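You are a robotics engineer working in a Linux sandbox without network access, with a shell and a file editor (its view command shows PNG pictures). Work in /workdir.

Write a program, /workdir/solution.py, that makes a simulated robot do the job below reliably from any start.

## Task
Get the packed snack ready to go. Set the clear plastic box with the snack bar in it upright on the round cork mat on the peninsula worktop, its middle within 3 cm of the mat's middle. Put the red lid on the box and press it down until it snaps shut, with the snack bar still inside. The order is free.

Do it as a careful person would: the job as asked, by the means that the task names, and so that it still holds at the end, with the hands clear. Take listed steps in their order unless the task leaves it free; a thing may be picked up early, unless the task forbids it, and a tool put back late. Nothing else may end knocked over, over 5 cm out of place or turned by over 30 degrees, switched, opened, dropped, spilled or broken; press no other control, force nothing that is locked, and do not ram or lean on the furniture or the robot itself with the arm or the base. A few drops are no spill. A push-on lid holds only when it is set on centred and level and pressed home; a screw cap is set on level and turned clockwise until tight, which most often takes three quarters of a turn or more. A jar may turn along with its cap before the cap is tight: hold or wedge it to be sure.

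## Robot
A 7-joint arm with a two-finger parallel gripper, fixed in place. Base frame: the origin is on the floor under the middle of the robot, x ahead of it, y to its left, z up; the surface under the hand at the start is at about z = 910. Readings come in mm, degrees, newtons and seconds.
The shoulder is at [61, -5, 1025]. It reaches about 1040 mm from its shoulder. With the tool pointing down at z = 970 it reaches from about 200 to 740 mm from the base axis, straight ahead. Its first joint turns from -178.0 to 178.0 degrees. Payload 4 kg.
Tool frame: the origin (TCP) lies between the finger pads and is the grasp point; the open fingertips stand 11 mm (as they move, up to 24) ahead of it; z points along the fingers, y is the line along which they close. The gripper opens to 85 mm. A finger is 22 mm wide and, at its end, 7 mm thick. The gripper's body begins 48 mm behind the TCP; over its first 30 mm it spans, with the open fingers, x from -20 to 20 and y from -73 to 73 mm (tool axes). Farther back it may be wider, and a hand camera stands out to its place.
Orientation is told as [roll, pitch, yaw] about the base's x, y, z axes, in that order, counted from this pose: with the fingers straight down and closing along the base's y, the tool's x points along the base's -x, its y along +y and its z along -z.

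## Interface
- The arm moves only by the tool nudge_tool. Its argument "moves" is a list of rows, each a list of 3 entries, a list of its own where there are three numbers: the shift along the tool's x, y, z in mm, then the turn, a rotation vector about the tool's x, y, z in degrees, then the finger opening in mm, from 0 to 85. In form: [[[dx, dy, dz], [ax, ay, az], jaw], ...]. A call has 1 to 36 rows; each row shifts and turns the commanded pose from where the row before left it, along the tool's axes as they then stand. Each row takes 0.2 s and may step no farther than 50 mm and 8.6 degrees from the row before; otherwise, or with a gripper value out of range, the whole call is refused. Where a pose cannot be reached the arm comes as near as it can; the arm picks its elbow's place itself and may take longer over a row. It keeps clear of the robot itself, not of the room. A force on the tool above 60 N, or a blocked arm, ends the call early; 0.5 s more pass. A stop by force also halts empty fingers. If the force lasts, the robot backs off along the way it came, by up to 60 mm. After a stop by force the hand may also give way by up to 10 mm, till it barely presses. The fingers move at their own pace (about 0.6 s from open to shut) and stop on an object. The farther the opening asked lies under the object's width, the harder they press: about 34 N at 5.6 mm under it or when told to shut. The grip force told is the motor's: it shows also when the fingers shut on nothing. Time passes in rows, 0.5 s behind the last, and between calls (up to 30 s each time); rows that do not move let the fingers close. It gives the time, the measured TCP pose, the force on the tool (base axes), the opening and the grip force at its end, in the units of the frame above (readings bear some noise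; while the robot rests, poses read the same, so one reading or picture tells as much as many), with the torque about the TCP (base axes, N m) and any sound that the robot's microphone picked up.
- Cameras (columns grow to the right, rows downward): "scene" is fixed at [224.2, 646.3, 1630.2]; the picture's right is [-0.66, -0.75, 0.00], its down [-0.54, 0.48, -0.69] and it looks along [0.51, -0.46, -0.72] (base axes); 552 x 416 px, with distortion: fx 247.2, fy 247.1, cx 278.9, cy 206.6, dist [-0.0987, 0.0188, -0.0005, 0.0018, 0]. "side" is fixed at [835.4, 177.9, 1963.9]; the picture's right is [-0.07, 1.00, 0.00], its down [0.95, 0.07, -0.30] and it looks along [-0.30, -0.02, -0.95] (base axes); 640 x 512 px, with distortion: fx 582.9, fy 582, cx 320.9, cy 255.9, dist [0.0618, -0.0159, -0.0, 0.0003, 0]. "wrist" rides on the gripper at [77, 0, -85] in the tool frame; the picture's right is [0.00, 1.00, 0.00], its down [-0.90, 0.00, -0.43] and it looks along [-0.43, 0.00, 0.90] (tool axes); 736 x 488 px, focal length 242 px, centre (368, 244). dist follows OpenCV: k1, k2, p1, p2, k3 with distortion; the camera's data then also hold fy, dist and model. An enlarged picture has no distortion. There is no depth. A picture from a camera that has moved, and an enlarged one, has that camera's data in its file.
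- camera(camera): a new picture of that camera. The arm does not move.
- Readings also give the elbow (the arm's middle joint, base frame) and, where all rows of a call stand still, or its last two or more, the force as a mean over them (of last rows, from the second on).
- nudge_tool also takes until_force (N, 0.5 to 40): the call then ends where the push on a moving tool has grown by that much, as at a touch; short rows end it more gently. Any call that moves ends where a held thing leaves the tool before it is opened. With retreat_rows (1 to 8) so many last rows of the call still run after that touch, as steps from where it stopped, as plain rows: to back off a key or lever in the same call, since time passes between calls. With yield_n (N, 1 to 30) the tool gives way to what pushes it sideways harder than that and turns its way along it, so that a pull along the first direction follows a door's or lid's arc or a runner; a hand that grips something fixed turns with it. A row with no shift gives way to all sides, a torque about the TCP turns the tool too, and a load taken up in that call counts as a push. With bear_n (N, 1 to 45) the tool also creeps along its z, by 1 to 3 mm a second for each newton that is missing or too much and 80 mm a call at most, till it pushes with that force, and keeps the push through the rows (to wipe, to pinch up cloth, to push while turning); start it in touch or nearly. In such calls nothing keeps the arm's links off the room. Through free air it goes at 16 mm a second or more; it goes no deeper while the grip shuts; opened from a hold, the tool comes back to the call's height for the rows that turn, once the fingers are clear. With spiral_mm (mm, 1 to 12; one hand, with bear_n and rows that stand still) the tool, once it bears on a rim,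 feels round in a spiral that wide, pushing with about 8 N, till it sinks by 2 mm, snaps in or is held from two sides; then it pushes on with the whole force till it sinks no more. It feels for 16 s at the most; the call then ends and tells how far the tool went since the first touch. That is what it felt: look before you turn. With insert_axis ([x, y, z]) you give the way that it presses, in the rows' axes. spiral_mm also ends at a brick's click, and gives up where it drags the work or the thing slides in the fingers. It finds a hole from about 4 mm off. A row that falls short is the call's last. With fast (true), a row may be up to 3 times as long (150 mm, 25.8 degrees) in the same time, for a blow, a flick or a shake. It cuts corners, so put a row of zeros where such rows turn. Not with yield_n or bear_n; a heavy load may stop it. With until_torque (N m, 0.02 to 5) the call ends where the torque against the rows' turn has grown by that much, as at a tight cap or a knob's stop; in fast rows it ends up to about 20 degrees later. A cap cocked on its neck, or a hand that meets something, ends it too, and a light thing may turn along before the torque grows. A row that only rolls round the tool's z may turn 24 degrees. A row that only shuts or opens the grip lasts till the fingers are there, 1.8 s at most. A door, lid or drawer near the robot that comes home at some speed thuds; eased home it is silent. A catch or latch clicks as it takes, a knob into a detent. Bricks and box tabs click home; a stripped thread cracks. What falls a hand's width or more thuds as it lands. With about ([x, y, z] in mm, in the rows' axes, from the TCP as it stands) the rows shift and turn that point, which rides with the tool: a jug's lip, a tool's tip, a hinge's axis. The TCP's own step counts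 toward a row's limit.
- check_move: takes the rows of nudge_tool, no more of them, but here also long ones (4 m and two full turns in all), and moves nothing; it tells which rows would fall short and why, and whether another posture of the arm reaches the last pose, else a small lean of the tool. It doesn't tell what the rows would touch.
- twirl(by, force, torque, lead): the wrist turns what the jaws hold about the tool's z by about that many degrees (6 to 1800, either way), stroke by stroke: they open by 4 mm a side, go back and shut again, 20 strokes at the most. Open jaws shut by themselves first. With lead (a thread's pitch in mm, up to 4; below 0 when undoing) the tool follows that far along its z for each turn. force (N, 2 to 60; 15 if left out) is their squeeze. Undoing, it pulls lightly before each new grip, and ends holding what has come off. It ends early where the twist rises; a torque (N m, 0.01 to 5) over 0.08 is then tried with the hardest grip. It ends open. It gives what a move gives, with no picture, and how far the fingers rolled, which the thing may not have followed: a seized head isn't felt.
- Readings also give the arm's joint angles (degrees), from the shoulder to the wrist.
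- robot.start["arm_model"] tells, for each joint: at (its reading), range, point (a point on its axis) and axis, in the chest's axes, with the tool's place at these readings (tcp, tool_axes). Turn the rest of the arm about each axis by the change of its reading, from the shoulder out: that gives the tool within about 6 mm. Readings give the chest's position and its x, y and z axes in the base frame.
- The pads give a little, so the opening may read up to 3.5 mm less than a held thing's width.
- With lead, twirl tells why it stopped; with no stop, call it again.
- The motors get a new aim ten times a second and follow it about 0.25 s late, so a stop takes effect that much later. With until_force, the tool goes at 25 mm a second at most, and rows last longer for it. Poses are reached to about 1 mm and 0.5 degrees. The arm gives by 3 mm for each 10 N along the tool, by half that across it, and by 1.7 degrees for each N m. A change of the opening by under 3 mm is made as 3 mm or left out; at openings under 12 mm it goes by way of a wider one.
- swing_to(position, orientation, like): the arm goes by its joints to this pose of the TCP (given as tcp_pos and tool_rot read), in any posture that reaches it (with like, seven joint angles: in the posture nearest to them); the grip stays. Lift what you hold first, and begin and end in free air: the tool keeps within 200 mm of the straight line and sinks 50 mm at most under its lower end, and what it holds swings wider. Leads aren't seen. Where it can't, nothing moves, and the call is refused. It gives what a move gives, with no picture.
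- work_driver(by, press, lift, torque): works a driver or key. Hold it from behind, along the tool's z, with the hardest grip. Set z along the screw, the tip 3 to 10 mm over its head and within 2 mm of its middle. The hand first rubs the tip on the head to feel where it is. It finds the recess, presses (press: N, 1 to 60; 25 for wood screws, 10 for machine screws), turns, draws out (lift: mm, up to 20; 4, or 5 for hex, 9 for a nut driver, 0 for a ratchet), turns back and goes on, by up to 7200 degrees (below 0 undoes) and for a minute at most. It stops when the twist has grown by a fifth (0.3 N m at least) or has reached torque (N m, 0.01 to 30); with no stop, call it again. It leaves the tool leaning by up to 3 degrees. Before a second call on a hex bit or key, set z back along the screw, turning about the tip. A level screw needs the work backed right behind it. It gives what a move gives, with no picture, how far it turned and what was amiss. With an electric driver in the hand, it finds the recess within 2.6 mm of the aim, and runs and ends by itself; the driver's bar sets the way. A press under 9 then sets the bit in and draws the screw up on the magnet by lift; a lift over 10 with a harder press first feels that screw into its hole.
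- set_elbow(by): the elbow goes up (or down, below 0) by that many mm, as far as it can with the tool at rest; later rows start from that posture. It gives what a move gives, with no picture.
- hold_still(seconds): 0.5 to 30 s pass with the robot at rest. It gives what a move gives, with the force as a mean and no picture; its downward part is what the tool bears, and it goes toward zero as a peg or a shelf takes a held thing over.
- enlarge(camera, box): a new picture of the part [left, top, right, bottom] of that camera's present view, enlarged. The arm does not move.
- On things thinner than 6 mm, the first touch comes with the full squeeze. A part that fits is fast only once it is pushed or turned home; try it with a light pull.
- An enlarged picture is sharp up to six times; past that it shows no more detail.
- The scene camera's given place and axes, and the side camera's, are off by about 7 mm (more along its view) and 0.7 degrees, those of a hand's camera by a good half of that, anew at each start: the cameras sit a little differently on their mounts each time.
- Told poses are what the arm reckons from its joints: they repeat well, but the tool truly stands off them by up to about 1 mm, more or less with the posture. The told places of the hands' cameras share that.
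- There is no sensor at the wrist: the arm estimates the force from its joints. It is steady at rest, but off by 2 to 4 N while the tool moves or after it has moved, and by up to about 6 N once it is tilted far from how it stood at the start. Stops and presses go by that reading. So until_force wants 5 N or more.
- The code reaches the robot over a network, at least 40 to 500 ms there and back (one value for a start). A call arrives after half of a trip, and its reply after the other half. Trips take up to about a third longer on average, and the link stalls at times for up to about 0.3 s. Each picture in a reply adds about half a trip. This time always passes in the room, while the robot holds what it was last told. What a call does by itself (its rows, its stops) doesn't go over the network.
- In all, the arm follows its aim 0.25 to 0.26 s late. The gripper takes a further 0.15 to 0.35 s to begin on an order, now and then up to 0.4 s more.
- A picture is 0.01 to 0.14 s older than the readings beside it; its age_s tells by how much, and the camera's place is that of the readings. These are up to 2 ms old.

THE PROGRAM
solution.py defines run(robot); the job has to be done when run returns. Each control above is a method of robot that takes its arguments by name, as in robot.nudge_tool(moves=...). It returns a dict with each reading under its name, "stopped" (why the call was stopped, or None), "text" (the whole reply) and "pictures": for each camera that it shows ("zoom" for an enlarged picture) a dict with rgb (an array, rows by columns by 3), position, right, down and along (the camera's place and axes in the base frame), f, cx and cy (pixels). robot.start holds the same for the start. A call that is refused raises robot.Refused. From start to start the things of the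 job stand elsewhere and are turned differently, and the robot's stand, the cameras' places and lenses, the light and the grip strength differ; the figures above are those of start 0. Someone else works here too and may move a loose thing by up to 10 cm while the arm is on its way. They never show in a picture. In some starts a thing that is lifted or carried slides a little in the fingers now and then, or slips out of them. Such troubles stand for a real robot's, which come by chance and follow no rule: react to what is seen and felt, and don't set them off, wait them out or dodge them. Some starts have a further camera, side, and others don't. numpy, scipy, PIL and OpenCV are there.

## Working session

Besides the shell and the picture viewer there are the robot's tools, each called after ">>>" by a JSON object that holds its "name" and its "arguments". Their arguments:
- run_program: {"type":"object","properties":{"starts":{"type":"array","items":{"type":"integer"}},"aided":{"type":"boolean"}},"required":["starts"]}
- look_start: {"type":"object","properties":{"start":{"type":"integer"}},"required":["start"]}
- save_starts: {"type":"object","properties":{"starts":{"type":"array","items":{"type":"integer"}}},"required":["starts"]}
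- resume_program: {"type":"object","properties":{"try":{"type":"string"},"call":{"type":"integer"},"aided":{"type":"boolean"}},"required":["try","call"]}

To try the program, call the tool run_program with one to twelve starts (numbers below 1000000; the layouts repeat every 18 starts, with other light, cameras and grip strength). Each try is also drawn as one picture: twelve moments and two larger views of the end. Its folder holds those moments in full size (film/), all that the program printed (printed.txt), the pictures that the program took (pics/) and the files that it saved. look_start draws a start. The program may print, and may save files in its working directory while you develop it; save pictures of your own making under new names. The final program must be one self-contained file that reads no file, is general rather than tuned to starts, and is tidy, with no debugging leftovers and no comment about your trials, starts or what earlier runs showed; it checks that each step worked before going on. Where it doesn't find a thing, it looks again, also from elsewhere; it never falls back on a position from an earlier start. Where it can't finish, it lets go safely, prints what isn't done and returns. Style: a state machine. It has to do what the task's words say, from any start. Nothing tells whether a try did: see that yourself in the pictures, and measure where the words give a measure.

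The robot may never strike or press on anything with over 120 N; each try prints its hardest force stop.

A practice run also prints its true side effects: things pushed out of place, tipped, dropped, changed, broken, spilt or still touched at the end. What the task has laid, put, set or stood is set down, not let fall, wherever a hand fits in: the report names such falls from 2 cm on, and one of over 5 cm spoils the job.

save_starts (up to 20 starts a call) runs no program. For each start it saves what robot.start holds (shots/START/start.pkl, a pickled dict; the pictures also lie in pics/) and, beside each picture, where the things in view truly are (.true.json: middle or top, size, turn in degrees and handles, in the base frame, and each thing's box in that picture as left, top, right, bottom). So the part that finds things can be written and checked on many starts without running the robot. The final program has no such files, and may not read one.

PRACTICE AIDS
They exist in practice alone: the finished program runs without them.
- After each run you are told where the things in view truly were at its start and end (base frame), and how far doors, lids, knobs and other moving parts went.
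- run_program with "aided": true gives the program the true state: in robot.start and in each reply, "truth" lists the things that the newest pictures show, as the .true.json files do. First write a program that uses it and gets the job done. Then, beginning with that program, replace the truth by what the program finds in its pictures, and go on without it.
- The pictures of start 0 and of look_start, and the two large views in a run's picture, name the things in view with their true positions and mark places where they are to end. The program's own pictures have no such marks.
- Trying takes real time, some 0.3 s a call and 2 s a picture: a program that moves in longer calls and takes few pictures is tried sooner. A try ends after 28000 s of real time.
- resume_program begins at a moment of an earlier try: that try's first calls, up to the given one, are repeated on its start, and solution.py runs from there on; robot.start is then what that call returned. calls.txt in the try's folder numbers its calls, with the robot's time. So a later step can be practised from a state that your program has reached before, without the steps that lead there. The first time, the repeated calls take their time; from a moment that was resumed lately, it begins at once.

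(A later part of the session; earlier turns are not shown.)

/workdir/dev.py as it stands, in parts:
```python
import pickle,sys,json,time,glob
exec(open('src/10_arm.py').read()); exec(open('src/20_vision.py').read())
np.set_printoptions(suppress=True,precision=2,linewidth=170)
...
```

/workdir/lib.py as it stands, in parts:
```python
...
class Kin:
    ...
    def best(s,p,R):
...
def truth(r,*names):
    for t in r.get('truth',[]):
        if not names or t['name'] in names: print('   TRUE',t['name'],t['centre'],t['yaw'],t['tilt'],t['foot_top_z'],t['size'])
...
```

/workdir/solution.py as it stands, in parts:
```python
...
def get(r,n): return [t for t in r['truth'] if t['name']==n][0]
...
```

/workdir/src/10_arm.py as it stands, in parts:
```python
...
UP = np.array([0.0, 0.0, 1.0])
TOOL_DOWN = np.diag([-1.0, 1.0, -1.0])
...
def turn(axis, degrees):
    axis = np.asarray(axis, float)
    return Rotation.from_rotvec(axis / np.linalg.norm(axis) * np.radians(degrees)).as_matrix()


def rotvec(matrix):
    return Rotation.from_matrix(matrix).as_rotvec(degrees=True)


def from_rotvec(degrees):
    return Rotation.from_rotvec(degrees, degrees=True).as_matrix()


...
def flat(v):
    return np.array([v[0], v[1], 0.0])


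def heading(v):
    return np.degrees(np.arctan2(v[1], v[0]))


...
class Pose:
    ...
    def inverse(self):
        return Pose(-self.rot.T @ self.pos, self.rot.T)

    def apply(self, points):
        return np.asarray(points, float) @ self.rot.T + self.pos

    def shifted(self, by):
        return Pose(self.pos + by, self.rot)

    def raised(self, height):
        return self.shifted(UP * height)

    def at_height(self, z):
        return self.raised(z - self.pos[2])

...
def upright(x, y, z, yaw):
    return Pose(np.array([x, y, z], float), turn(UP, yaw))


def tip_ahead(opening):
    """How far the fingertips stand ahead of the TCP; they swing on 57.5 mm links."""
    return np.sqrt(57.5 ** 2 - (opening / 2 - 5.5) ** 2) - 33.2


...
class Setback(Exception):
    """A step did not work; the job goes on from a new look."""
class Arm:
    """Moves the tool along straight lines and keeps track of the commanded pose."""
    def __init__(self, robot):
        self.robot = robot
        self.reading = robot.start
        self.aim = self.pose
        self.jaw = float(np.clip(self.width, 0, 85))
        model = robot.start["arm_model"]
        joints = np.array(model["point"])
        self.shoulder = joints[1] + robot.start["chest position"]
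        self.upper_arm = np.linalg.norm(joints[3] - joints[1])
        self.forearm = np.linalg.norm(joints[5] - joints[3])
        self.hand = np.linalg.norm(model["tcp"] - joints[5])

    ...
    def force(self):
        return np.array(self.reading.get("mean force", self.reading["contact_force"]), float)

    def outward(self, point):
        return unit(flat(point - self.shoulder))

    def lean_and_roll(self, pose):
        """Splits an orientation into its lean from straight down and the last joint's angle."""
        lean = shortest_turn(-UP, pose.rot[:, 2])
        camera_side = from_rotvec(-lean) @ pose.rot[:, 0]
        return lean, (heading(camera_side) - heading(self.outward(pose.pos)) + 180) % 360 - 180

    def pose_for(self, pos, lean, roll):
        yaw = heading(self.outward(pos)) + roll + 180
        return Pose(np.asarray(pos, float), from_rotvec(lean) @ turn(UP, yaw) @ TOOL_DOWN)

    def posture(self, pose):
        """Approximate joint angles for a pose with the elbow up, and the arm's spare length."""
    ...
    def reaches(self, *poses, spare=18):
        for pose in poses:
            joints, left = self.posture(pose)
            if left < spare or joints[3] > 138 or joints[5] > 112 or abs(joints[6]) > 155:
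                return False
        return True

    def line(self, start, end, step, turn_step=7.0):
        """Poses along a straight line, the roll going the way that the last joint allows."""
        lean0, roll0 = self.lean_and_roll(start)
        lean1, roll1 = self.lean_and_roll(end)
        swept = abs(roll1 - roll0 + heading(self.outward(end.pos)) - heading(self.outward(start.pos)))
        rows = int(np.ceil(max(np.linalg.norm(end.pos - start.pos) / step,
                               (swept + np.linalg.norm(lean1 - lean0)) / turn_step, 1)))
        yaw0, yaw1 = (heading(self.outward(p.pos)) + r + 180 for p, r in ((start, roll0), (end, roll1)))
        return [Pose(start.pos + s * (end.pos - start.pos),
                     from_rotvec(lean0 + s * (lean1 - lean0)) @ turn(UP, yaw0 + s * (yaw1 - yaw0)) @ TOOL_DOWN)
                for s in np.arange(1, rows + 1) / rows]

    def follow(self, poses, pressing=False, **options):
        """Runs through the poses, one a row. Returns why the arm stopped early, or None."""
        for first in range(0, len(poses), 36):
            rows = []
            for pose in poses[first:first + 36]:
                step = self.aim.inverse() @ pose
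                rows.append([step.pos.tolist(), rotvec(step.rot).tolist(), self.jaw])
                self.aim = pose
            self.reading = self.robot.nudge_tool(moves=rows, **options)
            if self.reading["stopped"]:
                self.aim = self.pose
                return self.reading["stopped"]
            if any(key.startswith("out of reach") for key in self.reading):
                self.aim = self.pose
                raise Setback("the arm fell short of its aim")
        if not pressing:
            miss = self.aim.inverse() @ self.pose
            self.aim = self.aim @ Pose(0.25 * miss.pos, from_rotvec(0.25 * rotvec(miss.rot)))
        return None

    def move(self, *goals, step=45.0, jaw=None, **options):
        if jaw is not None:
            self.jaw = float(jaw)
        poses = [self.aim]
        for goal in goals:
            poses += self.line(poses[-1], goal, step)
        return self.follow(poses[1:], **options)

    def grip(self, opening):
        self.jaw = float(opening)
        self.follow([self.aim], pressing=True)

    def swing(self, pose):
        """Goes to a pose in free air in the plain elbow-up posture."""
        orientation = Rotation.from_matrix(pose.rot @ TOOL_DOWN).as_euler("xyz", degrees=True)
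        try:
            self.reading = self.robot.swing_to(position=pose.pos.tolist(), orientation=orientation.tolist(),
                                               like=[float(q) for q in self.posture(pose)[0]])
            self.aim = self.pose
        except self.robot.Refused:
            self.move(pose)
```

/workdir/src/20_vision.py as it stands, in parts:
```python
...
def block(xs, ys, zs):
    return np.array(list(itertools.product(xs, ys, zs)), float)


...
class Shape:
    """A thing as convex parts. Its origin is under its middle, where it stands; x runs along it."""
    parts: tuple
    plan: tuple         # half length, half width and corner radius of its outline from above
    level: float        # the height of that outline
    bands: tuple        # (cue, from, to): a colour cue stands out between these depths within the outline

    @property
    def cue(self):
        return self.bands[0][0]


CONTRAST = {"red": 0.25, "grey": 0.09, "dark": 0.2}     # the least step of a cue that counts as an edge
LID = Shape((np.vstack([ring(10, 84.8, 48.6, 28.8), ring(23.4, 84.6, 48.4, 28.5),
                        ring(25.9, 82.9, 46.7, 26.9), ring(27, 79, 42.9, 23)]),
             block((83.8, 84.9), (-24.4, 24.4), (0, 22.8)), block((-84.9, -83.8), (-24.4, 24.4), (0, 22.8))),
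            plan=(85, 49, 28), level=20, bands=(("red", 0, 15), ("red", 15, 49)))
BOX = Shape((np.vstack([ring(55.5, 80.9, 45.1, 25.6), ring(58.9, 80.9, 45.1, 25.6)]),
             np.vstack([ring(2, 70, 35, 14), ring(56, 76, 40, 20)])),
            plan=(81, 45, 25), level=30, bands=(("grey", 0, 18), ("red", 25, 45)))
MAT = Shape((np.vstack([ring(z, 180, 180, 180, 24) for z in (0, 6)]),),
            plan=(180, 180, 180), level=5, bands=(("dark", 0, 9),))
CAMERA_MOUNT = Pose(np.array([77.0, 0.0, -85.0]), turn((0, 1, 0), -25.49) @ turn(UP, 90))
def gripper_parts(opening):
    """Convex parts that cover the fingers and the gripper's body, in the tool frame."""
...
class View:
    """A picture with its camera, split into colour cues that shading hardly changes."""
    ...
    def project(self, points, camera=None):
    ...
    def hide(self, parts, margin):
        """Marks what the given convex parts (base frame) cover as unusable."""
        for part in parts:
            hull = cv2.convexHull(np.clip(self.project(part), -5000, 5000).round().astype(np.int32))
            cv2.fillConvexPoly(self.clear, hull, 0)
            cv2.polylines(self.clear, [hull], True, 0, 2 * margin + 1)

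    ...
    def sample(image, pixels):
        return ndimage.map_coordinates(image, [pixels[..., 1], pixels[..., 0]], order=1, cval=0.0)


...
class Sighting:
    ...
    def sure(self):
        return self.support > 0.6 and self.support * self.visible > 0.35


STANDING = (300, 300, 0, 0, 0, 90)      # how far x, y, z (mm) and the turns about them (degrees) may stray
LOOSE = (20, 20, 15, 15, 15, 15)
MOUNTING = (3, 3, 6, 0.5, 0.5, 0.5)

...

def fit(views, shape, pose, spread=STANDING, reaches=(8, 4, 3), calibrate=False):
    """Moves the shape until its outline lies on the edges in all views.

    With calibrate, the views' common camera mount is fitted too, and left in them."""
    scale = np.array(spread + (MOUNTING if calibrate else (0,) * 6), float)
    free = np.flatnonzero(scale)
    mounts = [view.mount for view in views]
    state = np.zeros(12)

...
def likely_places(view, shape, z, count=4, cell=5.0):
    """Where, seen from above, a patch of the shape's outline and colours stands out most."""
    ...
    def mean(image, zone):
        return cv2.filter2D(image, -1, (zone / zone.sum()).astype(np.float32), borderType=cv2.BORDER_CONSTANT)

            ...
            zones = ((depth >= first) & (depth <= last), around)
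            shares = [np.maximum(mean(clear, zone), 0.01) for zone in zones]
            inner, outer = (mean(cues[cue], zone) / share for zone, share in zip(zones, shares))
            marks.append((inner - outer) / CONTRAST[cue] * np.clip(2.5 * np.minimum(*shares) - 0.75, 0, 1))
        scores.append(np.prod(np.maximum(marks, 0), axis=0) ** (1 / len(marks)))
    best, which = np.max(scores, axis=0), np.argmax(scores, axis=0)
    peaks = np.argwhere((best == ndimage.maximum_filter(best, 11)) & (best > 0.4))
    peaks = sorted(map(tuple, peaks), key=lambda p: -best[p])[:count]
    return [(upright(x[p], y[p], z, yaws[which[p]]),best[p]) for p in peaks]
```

```bash
cd /workdir && python - <<'EOF'
s=open('src/20_vision.py').read()
s=s.replace("return [(upright(x[p], y[p], z, yaws[which[p]]),best[p]) for p in peaks]","return [upright(x[p], y[p], z, yaws[which[p]]) for p in peaks]")
s=s.replace("return self.support > 0.6 and self.support * self.visible > 0.35","return self.support > 0.72 and self.visible > 0.35")
s=s.replace('''STANDING = (300, 300, 0, 0, 0, 90)      # how far x, y, z (mm) and the turns about them (degrees) may stray
LOOSE = (20, 20, 15, 15, 15, 15)
''','''# How far x, y, z (mm) and the turns about them (degrees) may stray in a fit.
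STANDING = (100, 100, 0, 0, 0, 45)
LEVEL = (100, 100, 10, 0, 0, 45)
LOOSE = (30, 30, 20, 15, 15, 20)
''')
s=s.replace("spread=STANDING, reaches=(8, 4, 3)","spread, reaches=(14, 6, 3)")
s+='''

def search(view, shape, z, spread=LEVEL):
    """The shape's pose, if it shows clearly anywhere in the view."""
    for place in likely_places(view, shape, z):
        sighting = fit([view], shape, place, spread)
        if sighting.sure:
            return sighting.pose
    return None


def shows_bar(view, box):
    """Whether a good part of the box's floor is covered by the red snack bar."""
    floor = box.apply(block(np.arange(-64, 65, 4), np.arange(-30, 31, 3), (18,)))
    pixels = view.project(floor)
    red = view.sample(view.cues["red"], pixels)[view.sample(view.clear, pixels) > 0.99]
    return red.size > 0 and np.mean(red > np.median(view.cues["red"]) + CONTRAST["red"]) > 0.15


class Eye:
    """The cameras. It learns how the wrist camera sits on its mount."""

    def __init__(self, arm):
        self.arm = arm
        self.mount = CAMERA_MOUNT
        self.calibrated = False
        self.fixed_cameras = [name for name in arm.robot.start["pictures"] if name != "wrist"]

    def look(self, camera="wrist"):
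        picture = self.arm.take(self.arm.robot.camera(camera=camera))["pictures"][camera]
        if camera != "wrist":
            return View(picture)
        view = View(picture, self.arm.pose, self.mount)
        view.hide([view.base.apply(part) for part in gripper_parts(self.arm.width)], 4 if self.calibrated else 9)
        return view

    def calibrate(self, views, shape, pose):
        """Fits the mount to views of one thing from several sides. Returns the thing's pose."""
        sighting = fit(views, shape, pose, STANDING, (18, 8, 4, 3), calibrate=True)
        if sighting.support < 0.88:
            raise Setback("the views for calibrating the camera disagree")
        self.mount, self.calibrated = views[0].mount, True
        return sighting.pose

    def viewpoint(self, point, distance, roll):
        """A tool pose from which the wrist camera looks down on a point."""
        axis = np.cross(self.arm.outward(point), UP)
        for lean in sorted(range(-20, 50, 4), key=abs):
            rot = self.arm.pose_for(point, axis * lean, roll).rot
            pose = Pose(point - rot @ (60, 0, distance), rot)
            if self.arm.reaches(pose):
                return pose
        raise Setback("there is no place in reach to look from")
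'''
open('src/20_vision.py','w').write(s)

s=open('src/10_arm.py').read()
s=s.replace('''        self.reading = robot.start
        self.aim = self.pose
''','''        self.reading = robot.start
        self.sounds = []
        self.aim = self.pose
''')
s=s.replace('''    @property
    def pose(self):
        rot = Rotation''','''    def take(self, reading):
        self.reading = reading
        if reading.get("heard"):
            self.sounds.append(str(reading["heard"]))
        return reading

    @property
    def pose(self):
        rot = Rotation''')
s=s.replace("self.reading = self.robot.nudge_tool(moves=rows, **options)","self.take(self.robot.nudge_tool(moves=rows, **options))")
s=s.replace('''            self.reading = self.robot.swing_to(position=pose.pos.tolist(), orientation=orientation.tolist(),
                                               like=[float(q) for q in self.posture(pose)[0]])''','''            self.take(self.robot.swing_to(position=pose.pos.tolist(), orientation=orientation.tolist(),
                                          like=[float(q) for q in self.posture(pose)[0]]))''')
a=s.index('    def line('); b=s.index('    def follow(')
s=s[:a]+'''    def within_reach(self, pose):
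        """The pose, leaning no more than it takes to bring it in reach."""
        axis = np.cross(self.outward(pose.pos), UP)
        for lean in sorted(range(-30, 46), key=abs):
            leaning = Pose(pose.pos, turn(axis, lean) @ pose.rot)
            if self.reaches(leaning):
                return leaning
        raise Setback("a place is out of reach")

    def line(self, start, end, step=45.0, carrying=False):
        """Poses along a straight line, the roll going the way that the last joint allows.

        When carrying, the lean turns with the hand, so that what it holds stays level."""
        (lean0, roll0), (lean1, roll1) = self.lean_and_roll(start), self.lean_and_roll(end)
        yaw0, yaw1 = (heading(self.outward(p.pos)) + roll + 180 for p, roll in ((start, roll0), (end, roll1)))
        along = yaw1 - yaw0 if carrying else 0.0
        lean1 = turn(UP, -along) @ lean1
        rows = int(np.ceil(max(np.linalg.norm(end.pos - start.pos) / step,
                               (abs(yaw1 - yaw0) + np.linalg.norm(lean1 - lean0)) / 7.5, 1)))
        return [Pose(start.pos + s * (end.pos - start.pos),
                     from_rotvec(turn(UP, s * along) @ (lean0 + s * (lean1 - lean0)))
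                     @ turn(UP, yaw0 + s * (yaw1 - yaw0)) @ TOOL_DOWN)
                for s in np.arange(1, rows + 1) / rows]

'''+s[b:]
a=s.index('    def move('); b=s.index('    def grip(')
s=s[:a]+'''    def move(self, *goals, step=45.0, jaw=None, carrying=False):
        """Goes through the goals in free air."""
        if jaw is not None:
            self.jaw = float(jaw)
        poses = [self.aim]
        for goal in goals:
            poses += self.line(poses[-1], goal, step, carrying)
        stopped = self.follow(poses[1:])
        if stopped:
            raise Setback(stopped)

    def feel(self, *goals, step=4.0, force=6):
        """Goes gently through the goals. Returns whether it met something on the way."""
        poses = [self.aim]
        for goal in goals:
            poses += self.line(poses[-1], goal, step)
        return bool(self.follow(poses[1:], until_force=force))

'''+s[b:]
open('src/10_arm.py','w').write(s)
EOF
cat > src/30_job.py <<'EOF'


# --------------------------------------------------------------------- job

MAT_THICKNESS = 6.0
SEAT = 42.0             # the foot of a lid that lies in its seat, over the box's foot
CLEAR_OF_BOX = 70.0     # the foot of a lid that passes over the box
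RECESS = 23.0           # the floor of the lid's recess, over the lid's foot
CARRY = 26.0            # things are carried this low, so that a slip does no harm
BESIDE = 122.0          # from the box's middle to that of a lid waiting beside it
CRUISE = 135.0          # the TCP's height over the worktop at which the empty hand clears all
LID_LEAN = 18.0


def pinch(point, on_tool, lean, sideways=0.0, flipped=False):
    """The tool's pose in a thing's frame when it pinches the long side at -y, with on_tool at point."""
    rot = turn((0, 1, 0), sideways) @ turn((1, 0, 0), lean) @ TOOL_DOWN
    return Pose(np.array(point, float) - rot @ on_tool, rot @ turn(UP, 180 * flipped))


def box_pinch(lean=7.0, **how):
    return pinch((0, -42, 57), (0, 0, 2), lean, **how)


def lid_pinch(lean=LID_LEAN, **how):
    return pinch((0, -37, RECESS + 0.3), (0, 6, tip_ahead(12)), lean, **how)


def apart(a, b):
    return np.linalg.norm(flat(a.pos - b.pos))


class Job:
    """Each state does one step, checks it and returns the next state."""

    def __init__(self, robot):
        self.arm = Arm(robot)
        self.eye = Eye(self.arm)
        self.worktop = 910.0
        self.worktop_felt = False
        self.mat = self.box = self.lid = None
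        self.grip = None        # the tool's pose in the frame of what it holds
        self.snapped = False
        self.done = False

    def run(self):
        state, setbacks = self.survey, 0
        while state:
            try:
                state = state()
            except Setback as setback:
                print(f"{state.__name__}: {setback}")
                setbacks += 1
                self.let_go()
                state = self.survey if setbacks < 6 else None
        print("done" if self.done else "not done")

    # ---- helpers

    def rise(self):
        if self.arm.aim.pos[2] < self.worktop + CRUISE - 1:
            self.arm.move(self.arm.within_reach(self.arm.aim.at_height(self.worktop + CRUISE)), step=30)

    def travel(self, goal, jaw=None):
        """Takes the empty hand to a pose, over everything on the worktop."""
        self.rise()
        over = [self.arm.within_reach(goal.at_height(self.worktop + CRUISE))] \
            if goal.pos[2] < self.worktop + CRUISE else []
        self.arm.move(*over, goal, jaw=jaw)

    def view_of(self, thing, shape, distance, roll):
        self.travel(self.eye.viewpoint(thing.pos + UP * shape.level, distance, roll), jaw=85)
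        return self.eye.look()

    def let_go(self):
        if self.grip is not None and self.arm.width > 3:
            self.arm.feel(self.arm.aim.at_height(self.worktop + 35))
            self.arm.grip(36)
        self.grip = None
        self.rise()

    def ground(self, thing):
        """The thing stood upright on whatever is under it."""
        on_mat = apart(thing, self.mat) < MAT.plan[0]
        return upright(*thing.pos[:2], self.worktop + MAT_THICKNESS * on_mat, thing.yaw)

    def find(self, shape, view, spread=LEVEL):
        """Finds a thing in the view, or else looks for it from other places."""
        def places():
            for camera in self.eye.fixed_cameras:
                yield from likely_places(self.eye.look(camera), shape, self.worktop, count=1)
            for x, y in ((550, 300), (550, -250), (650, 0), (420, 0)):
                yield upright(x, y, self.worktop, 0)

        pose = search(view, shape, self.worktop, spread)
        for place in places() if pose is None else ():
            pose = search(self.view_of(place, shape, 260, 0), shape, self.worktop, spread)
            if pose is not None:
                break
        if pose is None:
            raise Setback("a thing is not to be seen")
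        return pose

    def choose_grip(self, thing, pinch_of, leans, sideways, free=lambda frame: True):
        """The handiest pinch in reach: the thing's frame with the pinched side at -y, and the tool in it."""
        options = []
        roll_now = self.arm.lean_and_roll(self.arm.aim)[1]
        for half_turn, flipped, lean, side in itertools.product((0, 180), (False, True), leans, sideways):
            frame, grip = thing @ upright(0, 0, 0, half_turn), pinch_of(lean, sideways=side, flipped=flipped)
            tool = frame @ grip
            if free(frame) and self.arm.reaches(tool, tool.raised(CARRY)):
                roll = self.arm.lean_and_roll(tool)[1]
                options.append((abs(lean - leans[0]) + 2 * abs(side) - 10 * frame.rot[:, 1] @ self.arm.outward(frame.pos)
                                + abs(roll) / 30 + abs(roll - roll_now) / 100, frame, grip))
        if not options:
            raise Setback("no grip is in reach")
        return min(options, key=lambda option: option[0])[1:]

    def see_held(self, shape):
        """Measures how the thing sits in the fingers. Returns the view and the thing's pose."""
        view = self.eye.look()
        sighting = fit([view], shape, self.arm.pose @ self.grip.inverse(), LOOSE, (30, 12, 5, 3))
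        if self.arm.width < 3 or not sighting.sure:
            raise Setback("the thing is not in the fingers as it should be")
        self.grip = sighting.pose.inverse() @ self.arm.pose
        return view, sighting.pose

    def lid_stations(self, box, grip):
        """The tool's poses with the lid low beside the box, high beside it, and over it."""
        return [box @ upright(0, y, z, 0) @ grip
                for y, z in ((-BESIDE, CARRY - MAT_THICKNESS), (-BESIDE + 6, CLEAR_OF_BOX + 6), (0, CLEAR_OF_BOX))]

    # ---- states

    def survey(self):
        self.rise()
        self.arm.grip(85)
        self.arm.swing(self.arm.pose_for(np.array([440, 60, self.worktop + 370]), np.array([0, -22, 0]), 0))
        view = self.eye.look()
        self.mat = self.find(MAT, view).at_height(self.worktop)
        self.lid = self.find(LID, view)
        self.box = self.ground(self.find(BOX, view))
        if not self.worktop_felt:
            return self.feel_worktop
        return self.measure_box if apart(self.box, self.mat) < 15 else self.pick_box

    def feel_worktop(self):
        """Touches the mat lightly, so that all heights are known in the arm's own terms."""
        tool = self.arm.within_reach(self.arm.pose_for(self.mat.pos + UP * 70, np.zeros(3), 0))
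        self.travel(tool, jaw=0)
        if not self.arm.feel(tool.raised(-70), step=3):
            raise Setback("the mat was not felt")
        tips = self.arm.pose.apply(block((-11, 11), (-7, 7), (tip_ahead(0),)))
        print('felt', tips[:, 2].min() - MAT_THICKNESS, tool.tilt)
        self.worktop_felt = True
        return self.pick_box

    def pick_box(self):
        box, grip = self.choose_grip(self.box, box_pinch, (7, 10, 13, 16, 20), (0, 8, -8, 16, -16))
        self.travel(self.arm.within_reach((box @ grip).raised(55)), jaw=38)
        sighting = fit([self.eye.look()], BOX, box, LEVEL, (25, 10, 4, 3))
        if not sighting.sure or apart(sighting.pose, box) > 25:
            raise Setback("the box is not where it was")
        tool = self.ground(sighting.pose) @ grip
        self.arm.move(self.arm.within_reach(tool.raised(40)))
        if self.arm.feel(tool.raised(20), tool, step=5, force=8):
            raise Setback("the fingers met something on their way to the box's wall")
        self.arm.grip(0)
        self.grip = grip
        if not 3 < self.arm.width < 16:
            raise Setback("the fingers missed the box's wall")
        self.arm.move(tool.raised(CARRY + 2), step=15)
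        return self.place_box

    def place_box(self):
        self.see_held(BOX)
        towards_lid = np.sign(np.cross(self.arm.outward(self.mat.pos), self.mat.pos - self.lid.pos)[2])
        for askew in (0, 15, 30, 45, 60, 75, 90):
            goal = self.ground(upright(*self.mat.pos, heading(self.arm.outward(self.mat.pos)) - 90 + askew * towards_lid))
            if any(self.arm.reaches(*self.lid_stations(goal.shifted(nearer * goal.rot[:, 1]), lid_pinch(flipped=flipped)))
                   for flipped in (False, True) for nearer in (-30,)):
                break
        self.arm.move(self.arm.within_reach((goal @ self.grip).raised(CARRY - MAT_THICKNESS + 2)), step=35, carrying=True)
        self.see_held(BOX)
        tool = self.arm.within_reach(goal @ self.grip)
        if not self.arm.feel(tool.raised(15), tool.raised(-25)):
            raise Setback("the box did not come down on the mat")
        self.arm.grip(38)
        self.grip, self.box = None, goal
        return self.measure_box

    def measure_box(self):
        first = np.copysign(90, self.arm.lean_and_roll(self.arm.aim)[1])
        views = [self.view_of(self.box, BOX, distance, roll) for distance, roll in ((130, first), (190, 0), (130, -first))]
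        sighting = fit(views[-1:], BOX, self.box, LEVEL, (25, 10, 4, 3))
        if not sighting.sure:
            raise Setback("the box is not where it was")
        self.box = self.eye.calibrate(views, BOX, self.ground(sighting.pose))
        mat = fit(views, MAT, self.mat, STANDING, (20, 8, 3))
        if not mat.sure:
            raise Setback("the mat is not where it was")
        self.mat = mat.pose
        if not shows_bar(views[1], self.box):
            raise Setback("the bar is not in the box")
        return self.pick_box if apart(self.box, self.mat) > 18 else self.pick_lid

    def pick_lid(self):
        lid, grip = self.choose_grip(self.ground(self.lid), lid_pinch, (LID_LEAN, 22, 12, 6), (0, 8, -8))
        self.travel(self.arm.within_reach((lid @ grip).raised(70)), jaw=44)
        sighting = fit([self.eye.look()], LID, lid, LOOSE, (25, 10, 4, 3))
        if not sighting.sure or apart(sighting.pose, lid) > 25:
            raise Setback("the lid is not where it was")
        lid = self.ground(sighting.pose)
        tool = lid @ grip
        self.arm.move(tool.raised(12), step=30)
        if not self.arm.feel(tool.raised(-22), step=2.5, force=5):
            raise Setback("the lid was not felt")
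        tips = self.arm.pose.apply(block((-11, 11), (-self.arm.width / 2, self.arm.width / 2), (tip_ahead(self.arm.width),)))
        inner = tips[np.argsort(lid.inverse().apply(tips)[:, 1])[2:]]
        felt = inner[:, 2].min() - RECESS
        print('lid felt', felt, 'seen', sighting.pose.pos[2])
        if abs(felt - lid.pos[2]) > 3:
            raise Setback("the finger is not in the lid's recess")
        tool = lid.at_height(felt) @ grip
        self.arm.move(tool)
        self.arm.grip(0)
        self.grip = grip
        if not 6 < self.arm.width < 20:
            raise Setback("the fingers missed the lid's rim")
        self.arm.move(tool.raised(CARRY), step=13)
        return self.bring_lid

    def bring_lid(self):
        self.see_held(LID)
        if self.box.rot[:, 1] @ (self.box.pos - self.arm.pose.pos + 400 * self.arm.outward(self.box.pos)) < 0:
            self.box = self.box @ upright(0, 0, 0, 180)
        low, high, over = self.lid_stations(self.box, self.grip)
        self.arm.move(low, carrying=True)
        view, lid = self.see_held(LID)
        view.hide([lid.apply(part) for part in LID.parts], 3)
        sighting = fit([view], BOX, self.box, STANDING)
        print('box check', sighting.support, sighting.visible, self.box.inverse().apply(sighting.pose.pos), sighting.pose.yaw - self.box.yaw)
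        low, high, over = self.lid_stations(self.box, self.grip)
        self.arm.move(high, over, step=35, carrying=True)
        return self.seat_lid

    def seat_lid(self):
        self.see_held(LID)
        seat = self.box.raised(SEAT) @ self.grip
        touched = self.arm.feel(seat.raised(22), seat.raised(-10), step=3, force=5)
        lid = self.box.inverse() @ self.arm.pose @ self.grip.inverse()
        print('seat', touched, lid.pos, rotvec(lid.rot))
        self.arm.grip(32)
        self.grip, self.lid = None, self.box @ lid
        return self.check_lid

    def check_lid(self):
        roll = self.arm.lean_and_roll(self.arm.aim)[1]
        views = [self.view_of(self.lid, LID, 130, roll)]
        sighting = fit(views, LID, self.lid, LOOSE, (25, 10, 4, 3))
        self.lid = sighting.pose
        lid = self.box.inverse() @ self.lid
        print('lid on box', sighting.support, lid.pos, rotvec(lid.rot))
        if self.snapped:
            self.done = True
            return None
        return self.press_lid

    def press_lid(self):
        middle = self.lid.apply((0, 0, RECESS))
        roll = self.arm.lean_and_roll(self.arm.aim)[1]
        rot = self.arm.within_reach(self.arm.pose_for(middle + UP * 45, np.zeros(3), roll)).rot
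        tool = Pose(middle - rot[:, 2] * tip_ahead(0), rot)
        self.travel(tool.raised(20), jaw=0)
        if not self.arm.feel(tool.raised(-12), step=3):
            raise Setback("the lid was not felt")
        self.arm.sounds.clear()
        touch = self.arm.aim
        for depth in range(4, 50, 4):
            stopped = self.arm.follow([touch.raised(-depth)], pressing=True)
            print('press', depth, self.arm.force, self.arm.pose.pos - touch.pos, self.arm.sounds)
            if stopped or self.arm.sounds or self.arm.force[2] > 50:
                break
        self.snapped = any("snap" in sound for sound in self.arm.sounds)
        self.arm.move(touch.raised(15), step=15)
        return self.check_lid


def run(robot):
    Job(robot).run()
EOF
cat > hook.py <<'EOF'


# ---- DEV HOOK
import pickle, time, traceback, sys
np.set_printoptions(suppress=True, precision=1, linewidth=200)
_LOG = []
class _Spy:
    def __init__(s, r): s._r = r; s.start = r.start; s.Refused = r.Refused; s.n = 0; s.truth = {}
    def __getattr__(s, name):
        f = getattr(s._r, name)
        def call(**kw):
            r = f(**kw); s.n += 1
            tr = ''
            for t in r.get('truth', []):
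                key = (t['centre'], t['yaw'], t['tilt'])
                if s.truth.get(t['name']) != key:
                    s.truth[t['name']] = key; tr += ' | %s %s y%s t%s z%s' % (t['name'][:8], t['centre'], t['yaw'], t['tilt'], t['foot_top_z'])
            extra = [k for k in r if k.startswith('out of') or k.startswith('fell')]
            print('   #%d %s t%.1f %s q%s w%.1f Fz%.1f %s %s %s%s' % (s.n, name[:5], r['time_s'], r['tcp_pos'], np.round(r['joint angles']).astype(int), r['width'], r['contact_force'][2], (r['stopped'] or '')[:60], r.get('heard', ''), extra or '', tr))
            if name == 'camera': _LOG.append(dict(n=s.n, cam=kw['camera'], tcp_pos=r['tcp_pos'], tool_rot=r['tool_rot'], width=r['width'], truth=r.get('truth'), mount=(_job.eye.mount.pos, _job.eye.mount.rot)))
            return r
        return call
_fit = fit
def fit(views, shape, pose, spread, *a, **k):
    r = _fit(views, shape, pose, spread, *a, **k)
    n = {id(LID): 'lid', id(BOX): 'box', id(MAT): 'mat'}.get(id(shape), '?')
    print('      fit %s[%d] %s sup %.2f vis %.2f -> %s yaw %.1f tilt %.1f' % (n, len(views), sys._getframe(1).f_code.co_name, r.support, r.visible, r.pose.apply([0, 0, {'lid': 18.5, 'box': 30.5}.get(n, 3)]), r.pose.yaw, r.pose.tilt))
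    if k.get('calibrate'):
        d = CAMERA_MOUNT.inverse() @ views[0].mount; print('      mount', d.pos, rotvec(d.rot))
    return r
def _traced(name):
    f = getattr(Job, name)
    def g(self, *a, **k):
        print('==', name); return f(self, *a, **k)
    g.__name__ = name; setattr(Job, name, g)
_src = [n for n in Job.__dict__]
for _n in _src[_src.index('survey'):]:
    if callable(Job.__dict__[_n]): _traced(_n)
_held = Job.see_held
def _see_held(self, shape):
    before = self.grip; r = _held(self, shape); d = before @ self.grip.inverse()
    print('      in hand change', d.pos, rotvec(d.rot)); return r
Job.see_held = _see_held
def run(robot):
    global _job
    _job = Job(_Spy(robot))
    try: _job.run()
    except Exception: traceback.print_exc(file=sys.stdout)
    pickle.dump(_LOG, open('log.pkl', 'wb'))
EOF
cat > build.sh <<'EOF'
#!/bin/bash
cd /workdir; cat src/10_arm.py > solution.py; printf '\n\n' >> solution.py; cat src/20_vision.py src/30_job.py "$@" >> solution.py; python -c "import ast;ast.parse(open('solution.py').read())"
EOF
chmod +x build.sh; ./build.sh hook.py; df -h . | tail -1
```

```text
/dev/vda        252G  1.7G   80G   3% /
```

>>> {"name": "run_program", "arguments": {"starts": [2], "aided": true}}

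```text
start 2: the program ran to its end; ended at 9 s after 3 calls; force stops 0; side effects: none; picture: runs/011_start2/film.png
truly, at the start (base frame, mm): food box middle [544.0, 310.0, 940.0], turned 90.0 degrees; round place mat middle [577.0, 0.0, 913.0], turned 168.0 degrees; snack bar middle [544.0, 310.0, 924.0], turned 90.0 degrees
truly, at the end (base frame, mm): food box middle [544.0, 310.0, 940.0], turned 90.0 degrees; round place mat middle [577.0, 0.0, 913.0], turned 168.0 degrees; snack bar middle [544.0, 310.0, 924.0], turned 90.0 degrees
== survey
   #1 nudge t1.3 [375.1, 28.9, 1192.7] q[116 -27  69  80  27 108 140] w85.1 Fz0.0    | food box [544.0, 310.0, 940.0] y90.0 t0 z[910.0, 971.0] | round pl [577.0, 0.0, 913.0] y168.0 t0 z[910.0, 916.0] | snack ba [544.0, 310.0, 924.0] y90.0 t0 z[914.0, 935.0]
   #2 swing t9.2 [440.5, 59.9, 1279.9] q[23 -3 10 70  6 91 -3] w85.1 Fz0.4   
Traceback (most recent call last):
  File "solution.py", line 884, in run
    try: _job.run()
         ~~~~~~~~^^
  File "solution.py", line 597, in run
    state = state()
  File "solution.py", line 871, in g
    print('==', name); return f(self, *a, **k)
                              ~^^^^^^^^^^^^^^^
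  File "solution.py", line 686, in survey
    view = self.eye.look()
  File "solution.py", line 524, in look
    picture = self.arm.take(self.arm.robot.camera(camera=camera))["pictures"][camera]
                            ~~~~~~~~~~~~~~~~~~~~~^^^^^^^^^^^^^^^
  File "solution.py", line 856, in call
    print('   #%d %s t%.1f %s q%s w%.1f Fz%.1f %s %s %s%s' % (s.n, name[:5], r['time_s'], r['tcp_pos'], np.round(r['joint angles']).astype(int), r['width'], r['contact_force'][2], (r['stopped'] or '')[:60], r.get('heard', ''), extra or '', tr))
                                                                             ~^^^^^^^^^^
KeyError: 'time_s'
```

```bash
cd /workdir && python - <<'EOF'
s=open('src/20_vision.py').read()
s=s.replace('picture = self.arm.take(self.arm.robot.camera(camera=camera))["pictures"][camera]','picture = self.arm.robot.camera(camera=camera)["pictures"][camera]')
open('src/20_vision.py','w').write(s)
s=open('hook.py').read()
s=s.replace("            print('   #%d %s t%.1f","            if name == 'camera': print('   #%d camera' % s.n, [k for k in r if k not in ('truth','pictures','text','stopped')] or '', tr); r0 = r; r = dict(_job.arm.reading, **r)\n            else: print('   #%d %s t%.1f")
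open('hook.py','w').write(s)
EOF
./build.sh hook.py; cat runs/011_start2/calls.txt
```

```text
1 1.3 s nudge_tool
2 9.2 s swing_to
3 9.2 s camera
```

>>> {"name": "run_program", "arguments": {"starts": [2], "aided": true}}

```text
start 2: the program ran to its end; ended at 71 s after 50 calls; force stops 0; side effects: none; picture: runs/012_start2/film.png
truly, at the start (base frame, mm): food box middle [544.0, 310.0, 940.0], turned 90.0 degrees; round place mat middle [577.0, 0.0, 913.0], turned 168.0 degrees; snack bar middle [544.0, 310.0, 924.0], turned 90.0 degrees
truly, at the end (base frame, mm): food box middle [581.0, -1.0, 946.0], turned 90.0 degrees; round place mat middle [577.0, 0.0, 913.0], turned 168.0 degrees; lid middle [581.0, -1.0, 975.0], turned 90.0 degrees; snack bar middle [581.0, -1.0, 930.0], turned 90.0 degrees; apple middle [784.0, 350.0, 943.0], turned 90.0 degrees
7 946.5] yaw -89.6 tilt 0.0
box check 0.8728323699421965 0.7004048582995951 [ 0.2 -1.9  0. ] 0.36081241116865215
   #35 nudge t56.2 [531.9, -1.4, 1027.1] q[  7  11   9 101  -3  50 -87] w13.3 Fz-1.0    | lid [582.0, -1.0, 1004.0] y90.0 t2 z[993.0, 1014.0]
== seat_lid
   #36 camera ['taken'] 
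      fit lid[1] see_held sup 0.98 vis 0.65 -> [ 581.8   -0.8 1004.5] yaw -90.1 tilt 0.6
      in hand change [-0.1  0.1 -0. ] [0.5 0.1 0.2]
   #37 nudge t58.5 [532.5, -1.2, 1010.3] q[  7  12   9 103  -3  47 -87] w13.3 Fz1.0 stopped in row 8: the force on the tool changed by as much a   | lid [582.0, -1.0, 987.0] y90.0 t2 z[977.0, 997.0]
seat True [ 0.3  1.1 52.9] [ 0.2 -0.  -0.1]
   #38 nudge t59.7 [532.4, -1.3, 1010.2] q[  7  12   9 103  -3  47 -87] w31.4 Fz0.2    | food box [581.0, -1.0, 946.0] y90.0 t0 z[916.0, 977.0] | lid [581.0, 0.0, 977.0] y90.0 t0 z[968.0, 985.0]
== check_lid
   #39 nudge t60.6 [531.6, -1.3, 1045.6] q[  8  10  10  98  -3  53 -87] w31.4 Fz-0.3   
   #40 nudge t62.0 [582.5, 59.5, 1119.4] q[ 11  30   9  52  -4  98 -93] w85.1 Fz0.5   
   #41 camera ['taken'] 
      fit lid[1] check_lid sup 1.00 vis 1.00 -> [581.    0.2 977.5] yaw -89.8 tilt 0.7
lid on box 0.9950980392156863 [-0.5 -0.3 43. ] [-0.2 -0.6  0.2]
== press_lid
   #42 nudge t63.5 [580.9, -0.3, 1025.0] q[  6  30  11  70  -6  80 -92] w0.0 Fz0.6   
   #43 nudge t66.0 [580.7, -0.3, 1004.8] q[  6  31  11  73  -6  77 -92] w0.0 Fz2.1 stopped in row 10: the force on the tool changed by as much   
   #44 nudge t66.7 [580.8, -0.2, 1004.6] q[  6  31  11  73  -6  77 -92] w0.0 Fz7.4    | lid [581.0, 0.0, 976.0] y90.0 t0 z[968.0, 985.0]
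press 4 [-0.7 -0.6  7.4] [ 0.1  0.1 -0.2] []
   #45 nudge t67.5 [580.9, -0.3, 1004.3] q[  6  31  11  73  -6  77 -92] w0.0 Fz13.4    | lid [582.0, -1.0, 976.0] y90.0 t0 z[968.0, 985.0]
press 8 [-2.9  0.4 13.4] [ 0.2  0.  -0.5] []
   #46 nudge t68.2 [580.6, -0.4, 1003.7] q[  6  31  11  73  -6  76 -92] w0.0 Fz18.2  snap  | lid [581.0, -1.0, 975.0] y90.0 t0 z[967.0, 984.0]
press 12 [-3.6 -0.9 18.2] [-0.1 -0.1 -1.1] ['snap']
   #47 nudge t69.2 [580.4, -0.1, 1019.7] q[  6  30  11  71  -6  80 -92] w0.0 Fz0.8   
== check_lid
   #48 nudge t69.9 [580.7, 0.5, 1045.3] q[  6  30  11  67  -6  84 -92] w0.0 Fz0.7   
   #49 nudge t70.8 [587.1, 60.2, 1108.7] q[  12   31   11   53   -6   96 -100] w85.5 Fz1.3   
   #50 camera ['taken'] 
      fit lid[1] check_lid sup 1.00 vis 1.00 -> [580.6  -0.2 976.1] yaw -89.9 tilt 0.8
lid on box 0.9953271028037384 [ 0.  -0.6 41.6] [ 0.3 -0.8  0.1]
done
```

```bash
cd /workdir && cut -c1-230 runs/012_start2/printed.txt | head -75
```

```text
== survey
   #1 nudge t1.3 [375.1, 28.9, 1192.7] q[116 -27  69  80  27 108 140] w85.1 Fz0.0    | food box [544.0, 310.0, 940.0] y90.0 t0 z[910.0, 971.0] | round pl [577.0, 0.0, 913.0] y168.0 t0 z[910.0, 916.0] | snack ba [544.0, 310.0, 924.
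   #2 swing t9.2 [439.5, 59.4, 1280.7] q[15 -3  2 70  5 91 -2] w85.1 Fz0.2   
   #3 camera ['taken'] 
      fit mat[1] search sup 1.00 vis 1.00 -> [579.1   2.5 915.1] yaw -0.2 tilt 0.0
      fit lid[1] search sup 1.00 vis 1.00 -> [ 546.8 -307.6  930.7] yaw 90.2 tilt 0.0
      fit box[1] search sup 0.98 vis 1.00 -> [545.7 311.5 942.9] yaw 89.9 tilt 0.0
== feel_worktop
   #4 nudge t13.1 [578.3, 2.8, 978.4] q[ 3 31  5 76 -3 72  2] w0.0 Fz0.8    | lid [544.0, -310.0, 928.0] y90.0 t0 z[920.0, 937.0] | apple [784.0, 350.0, 943.0] y90.0 t0 z[910.0, 975.0]
   #5 nudge t16.9 [578.7, 2.6, 939.6] q[ 3 33  5 81 -3 66  2] w0.0 Fz1.3 stopped in row 16: the force on the tool changed by as much   
felt 909.5323052418463 180.0
== pick_box
   #6 nudge t18.5 [577.8, 2.7, 1045.3] q[ 3 29  5 68 -3 83  2] w0.0 Fz0.4   
   #7 nudge t21.8 [502.6, 312.0, 1022.8] q[ 27  30 -18  72  14  74  44] w38.1 Fz1.5   
   #8 camera ['taken'] 
      fit box[1] pick_box sup 1.00 vis 0.84 -> [541.8 313.6 940.7] yaw -89.9 tilt 0.0
   #9 nudge t22.7 [499.1, 313.3, 1008.5] q[ 28  30 -18  74  14  72  44] w38.1 Fz1.2   
   #10 nudge t24.8 [499.2, 313.5, 968.0] q[ 28  32 -17  79  15  65  42] w38.1 Fz0.0   
   #11 nudge t26.0 [499.4, 313.3, 969.2] q[ 28  32 -17  79  15  65  43] w7.0 Fz0.4    | food box [542.0, 310.0, 941.0] y90.0 t1 z[910.0, 972.0] | snack ba [542.0, 310.0, 925.0] y90.0 t1 z[914.0, 935.0]
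   #12 nudge t26.9 [499.5, 313.5, 997.6] q[ 27  31 -18  76  14  70  44] w7.0 Fz-2.4    | food box [542.0, 310.0, 969.0] y90.0 t1 z[938.0, 1000.0] | snack ba [542.0, 310.0, 953.0] y90.0 t1 z[943.0, 964.0]
== place_box
   #13 camera ['taken']  | food box [542.0, 311.0, 969.0] y90.0 t1 z[939.0, 1000.0] | snack ba [542.0, 310.0, 954.0] y90.0 t1 z[943.0, 964.0]
      fit box[1] see_held sup 1.00 vis 0.58 -> [539.3 313.4 970.5] yaw -89.8 tilt 0.5
      in hand change [ 0.4 -2.6  1.5] [-0.3 -0.3 -0.1]
   #14 nudge t29.4 [538.2, 2.0, 994.3] q[-11  22 -16  91   7  61  84] w7.0 Fz-1.1    | food box [581.0, -1.0, 966.0] y90.0 t1 z[934.0, 997.0] | snack ba [581.0, -1.0, 950.0] y90.0 t1 z[939.0, 961.0]
   #15 camera ['taken'] 
      fit box[1] see_held sup 1.00 vis 0.58 -> [578.    1.7 967.4] yaw -90.2 tilt 0.2
      in hand change [ 0.1 -0.1 -0. ] [-0.1  0.  -0.1]
   #16 nudge t31.6 [539.3, 2.8, 975.2] q[-11  23 -16  93   8  58  83] w7.0 Fz0.7 stopped in row 7: the force on the tool changed by as much a   | food box [582.0, -1.0, 947.0] y90.0 t1 z[916.0, 978.0] | snack ba [581.0, -1.0, 931.
   #17 nudge t33.0 [539.3, 2.8, 975.3] q[-11  23 -16  93   8  58  83] w38.1 Fz1.0    | food box [582.0, -1.0, 946.0] y90.0 t0 z[916.0, 977.0] | snack ba [581.0, -1.0, 930.0] y90.0 t0 z[920.0, 941.0]
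== measure_box
   #18 nudge t34.1 [539.4, 1.9, 1045.3] q[-11  20 -16  84   6  70  84] w38.1 Fz0.8   
   #19 nudge t35.6 [579.7, -58.3, 1075.0] q[-14  30 -14  61   7  89  92] w85.1 Fz1.1   
   #20 camera ['taken'] 
   #21 nudge t38.8 [518.7, 2.1, 1135.7] q[ 1 20  2 65 -1 95  1] w85.1 Fz-0.6   
   #22 camera ['taken'] 
   #23 nudge t42.1 [579.4, 62.4, 1075.8] q[ 16  30  19  62 -10  90 -90] w85.1 Fz1.7   
   #24 camera ['taken'] 
      fit box[1] measure_box sup 1.00 vis 0.82 -> [582.9  -3.7 947. ] yaw -90.0 tilt 0.0
      fit box[3] calibrate sup 1.00 vis 0.93 -> [581.3  -0.5 946.5] yaw -90.0 tilt 0.0
      mount [0.9 2.3 2. ] [-0.   0.2  0.1]
      fit mat[3] measure_box sup 0.92 vis 0.59 -> [577.2  -0.1 913. ] yaw 2.5 tilt 0.0
== pick_lid
   #25 nudge t44.9 [497.1, -309.1, 1024.0] q[-27  23  23  86 -25  63 -33] w44.0 Fz1.4   
   #26 camera ['taken'] 
      fit lid[1] pick_lid sup 0.97 vis 0.81 -> [ 544.2 -309.5  928.5] yaw -89.9 tilt 0.5
   #27 nudge t46.0 [495.3, -309.7, 966.6] q[-28  26  21  92 -28  54 -28] w44.0 Fz0.0   
   #28 nudge t48.6 [495.1, -309.6, 946.3] q[-29  27  20  94 -29  51 -26] w44.0 Fz2.3 stopped in row 11: the force on the tool changed by as much   
lid felt 909.2392876877857 seen 909.9521352947543
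   #29 nudge t49.4 [494.3, -310.2, 953.5] q[-28  27  21  94 -29  52 -28] w44.0 Fz0.2   
   #30 nudge t50.7 [494.3, -310.1, 953.3] q[-28  27  21  94 -29  52 -28] w13.3 Fz0.2    | lid [544.0, -310.0, 929.0] y90.0 t1 z[919.0, 938.0]
   #31 nudge t51.9 [493.8, -309.6, 980.4] q[-28  25  22  91 -27  56 -30] w13.3 Fz-0.7    | lid [543.0, -310.0, 956.0] y90.0 t1 z[946.0, 965.0]
== bring_lid
   #32 camera ['taken'] 
      fit lid[1] see_held sup 0.99 vis 0.65 -> [ 543.4 -309.   957.3] yaw -90.1 tilt 0.4
      in hand change [-0.6 -0.7  3. ] [-0.3 -0.  -0.1]
   #33 nudge t54.3 [410.6, -0.4, 976.6] q[  8  -1   9 125   0  38 -89] w13.3 Fz0.5    | lid [460.0, 0.0, 953.0] y90.0 t2 z[942.0, 963.0]
   #34 camera ['taken'] 
      fit lid[1] see_held sup 0.99 vis 0.66 -> [460.5   0.2 953.9] yaw -90.2 tilt 0.3
      in hand change [ 0.1  0.  -0.1] [-0.3  0.  -0. ]
      fit box[1] bring_lid sup 0.87 vis 0.70 -> [579.4  -0.7 946.5] yaw -89.6 tilt 0.0
box check 0.8728323699421965 0.7004048582995951 [ 0.2 -1.9  0. ] 0.36081241116865215
   #35 nudge t56.2 [531.9, -1.4, 1027.1] q[  7  11   9 101  -3  50 -87] w13.3 Fz-1.0    | lid [582.0, -1.0, 1004.0] y90.0 t2 z[993.0, 1014.0]
== seat_lid
   #36 camera ['taken'] 
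      fit lid[1] see_held sup 0.98 vis 0.65 -> [ 581.8   -0.8 1004.5] yaw -90.1 tilt 0.6
      in hand change [-0.1  0.1 -0. ] [0.5 0.1 0.2]
   #37 nudge t58.5 [532.5, -1.2, 1010.3] q[  7  12   9 103  -3  47 -87] w13.3 Fz1.0 stopped in row 8: the force on the tool changed by as much a   | lid [582.0, -1.0, 987.0] y90.0 t2 z[977.0, 997.0]
seat True [ 0.3  1.1 52.9] [ 0.2 -0.  -0.1]
   #38 nudge t59.7 [532.4, -1.3, 1010.2] q[  7  12   9 103  -3  47 -87] w31.4 Fz0.2    | food box [581.0, -1.0, 946.0] y90.0 t0 z[916.0, 977.0] | lid [581.0, 0.0, 977.0] y90.0 t0 z[968.0, 985.0]
== check_lid
   #39 nudge t60.6 [531.6, -1.3, 1045.6] q[  8  10  10  98  -3  53 -87] w31.4 Fz-0.3   
   #40 nudge t62.0 [582.5, 59.5, 1119.4] q[ 11  30   9  52  -4  98 -93] w85.1 Fz0.5   
   #41 camera ['taken'] 
      fit lid[1] check_lid sup 1.00 vis 1.00 -> [581.    0.2 977.5] yaw -89.8 tilt 0.7
```

View /workdir/runs/012_start2/film.png

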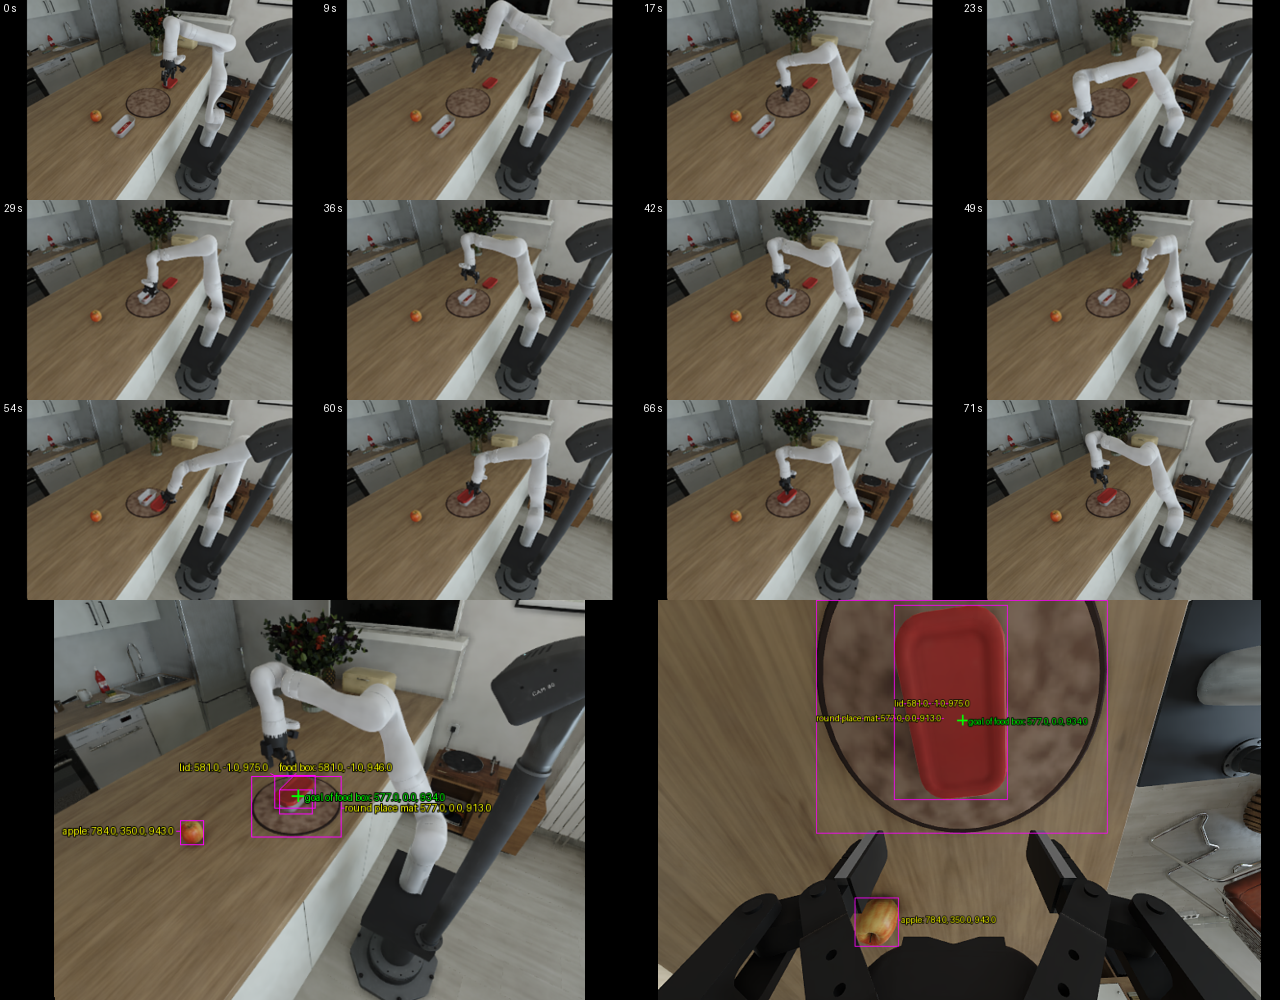

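```bash
cd /workdir && cat > x1.py <<'EOF'

def _probe(self):
    for dx, dy, dyaw in [(0,0,0),(0,-1,0),(0,-2,0),(0,-3,0),(0,-4,0),(0,-1,0),(0,1,0),(0,2,0),(0,-1,0),(1,-1,0),(2,-1,0),(3,-1,0),(4,-1,0),(0,-1,0),(-1,-1,0),(-2,-1,0),(-3,-1,0),(0,-1,0)]:
        self.see_held(LID)
        seat = self.box @ upright(dx, dy, SEAT, dyaw) @ self.grip
        self.arm.move(seat.raised(24))
        touched = self.arm.feel(seat.raised(-10), step=2, force=5)
        lid = self.box.inverse() @ self.arm.pose @ self.grip.inverse()
        s = _fit([self.eye.look()], LID, self.arm.pose @ self.grip.inverse(), LOOSE, (30, 12, 5, 3)); l2 = self.box.inverse() @ s.pose
        T = {k: v for k, v in self.arm.robot.truth.items()}
        print('PROBE', (dx, dy, dyaw), touched, lid.pos, 'seen', l2.pos, rotvec(l2.rot), T['food box'], T['lid'], self.arm.sounds)
        self.arm.move(seat.raised(26), step=15)
    return None
Job.seat_lid = _probe
EOF
./build.sh hook.py x1.py
```

```text
(no output)
```

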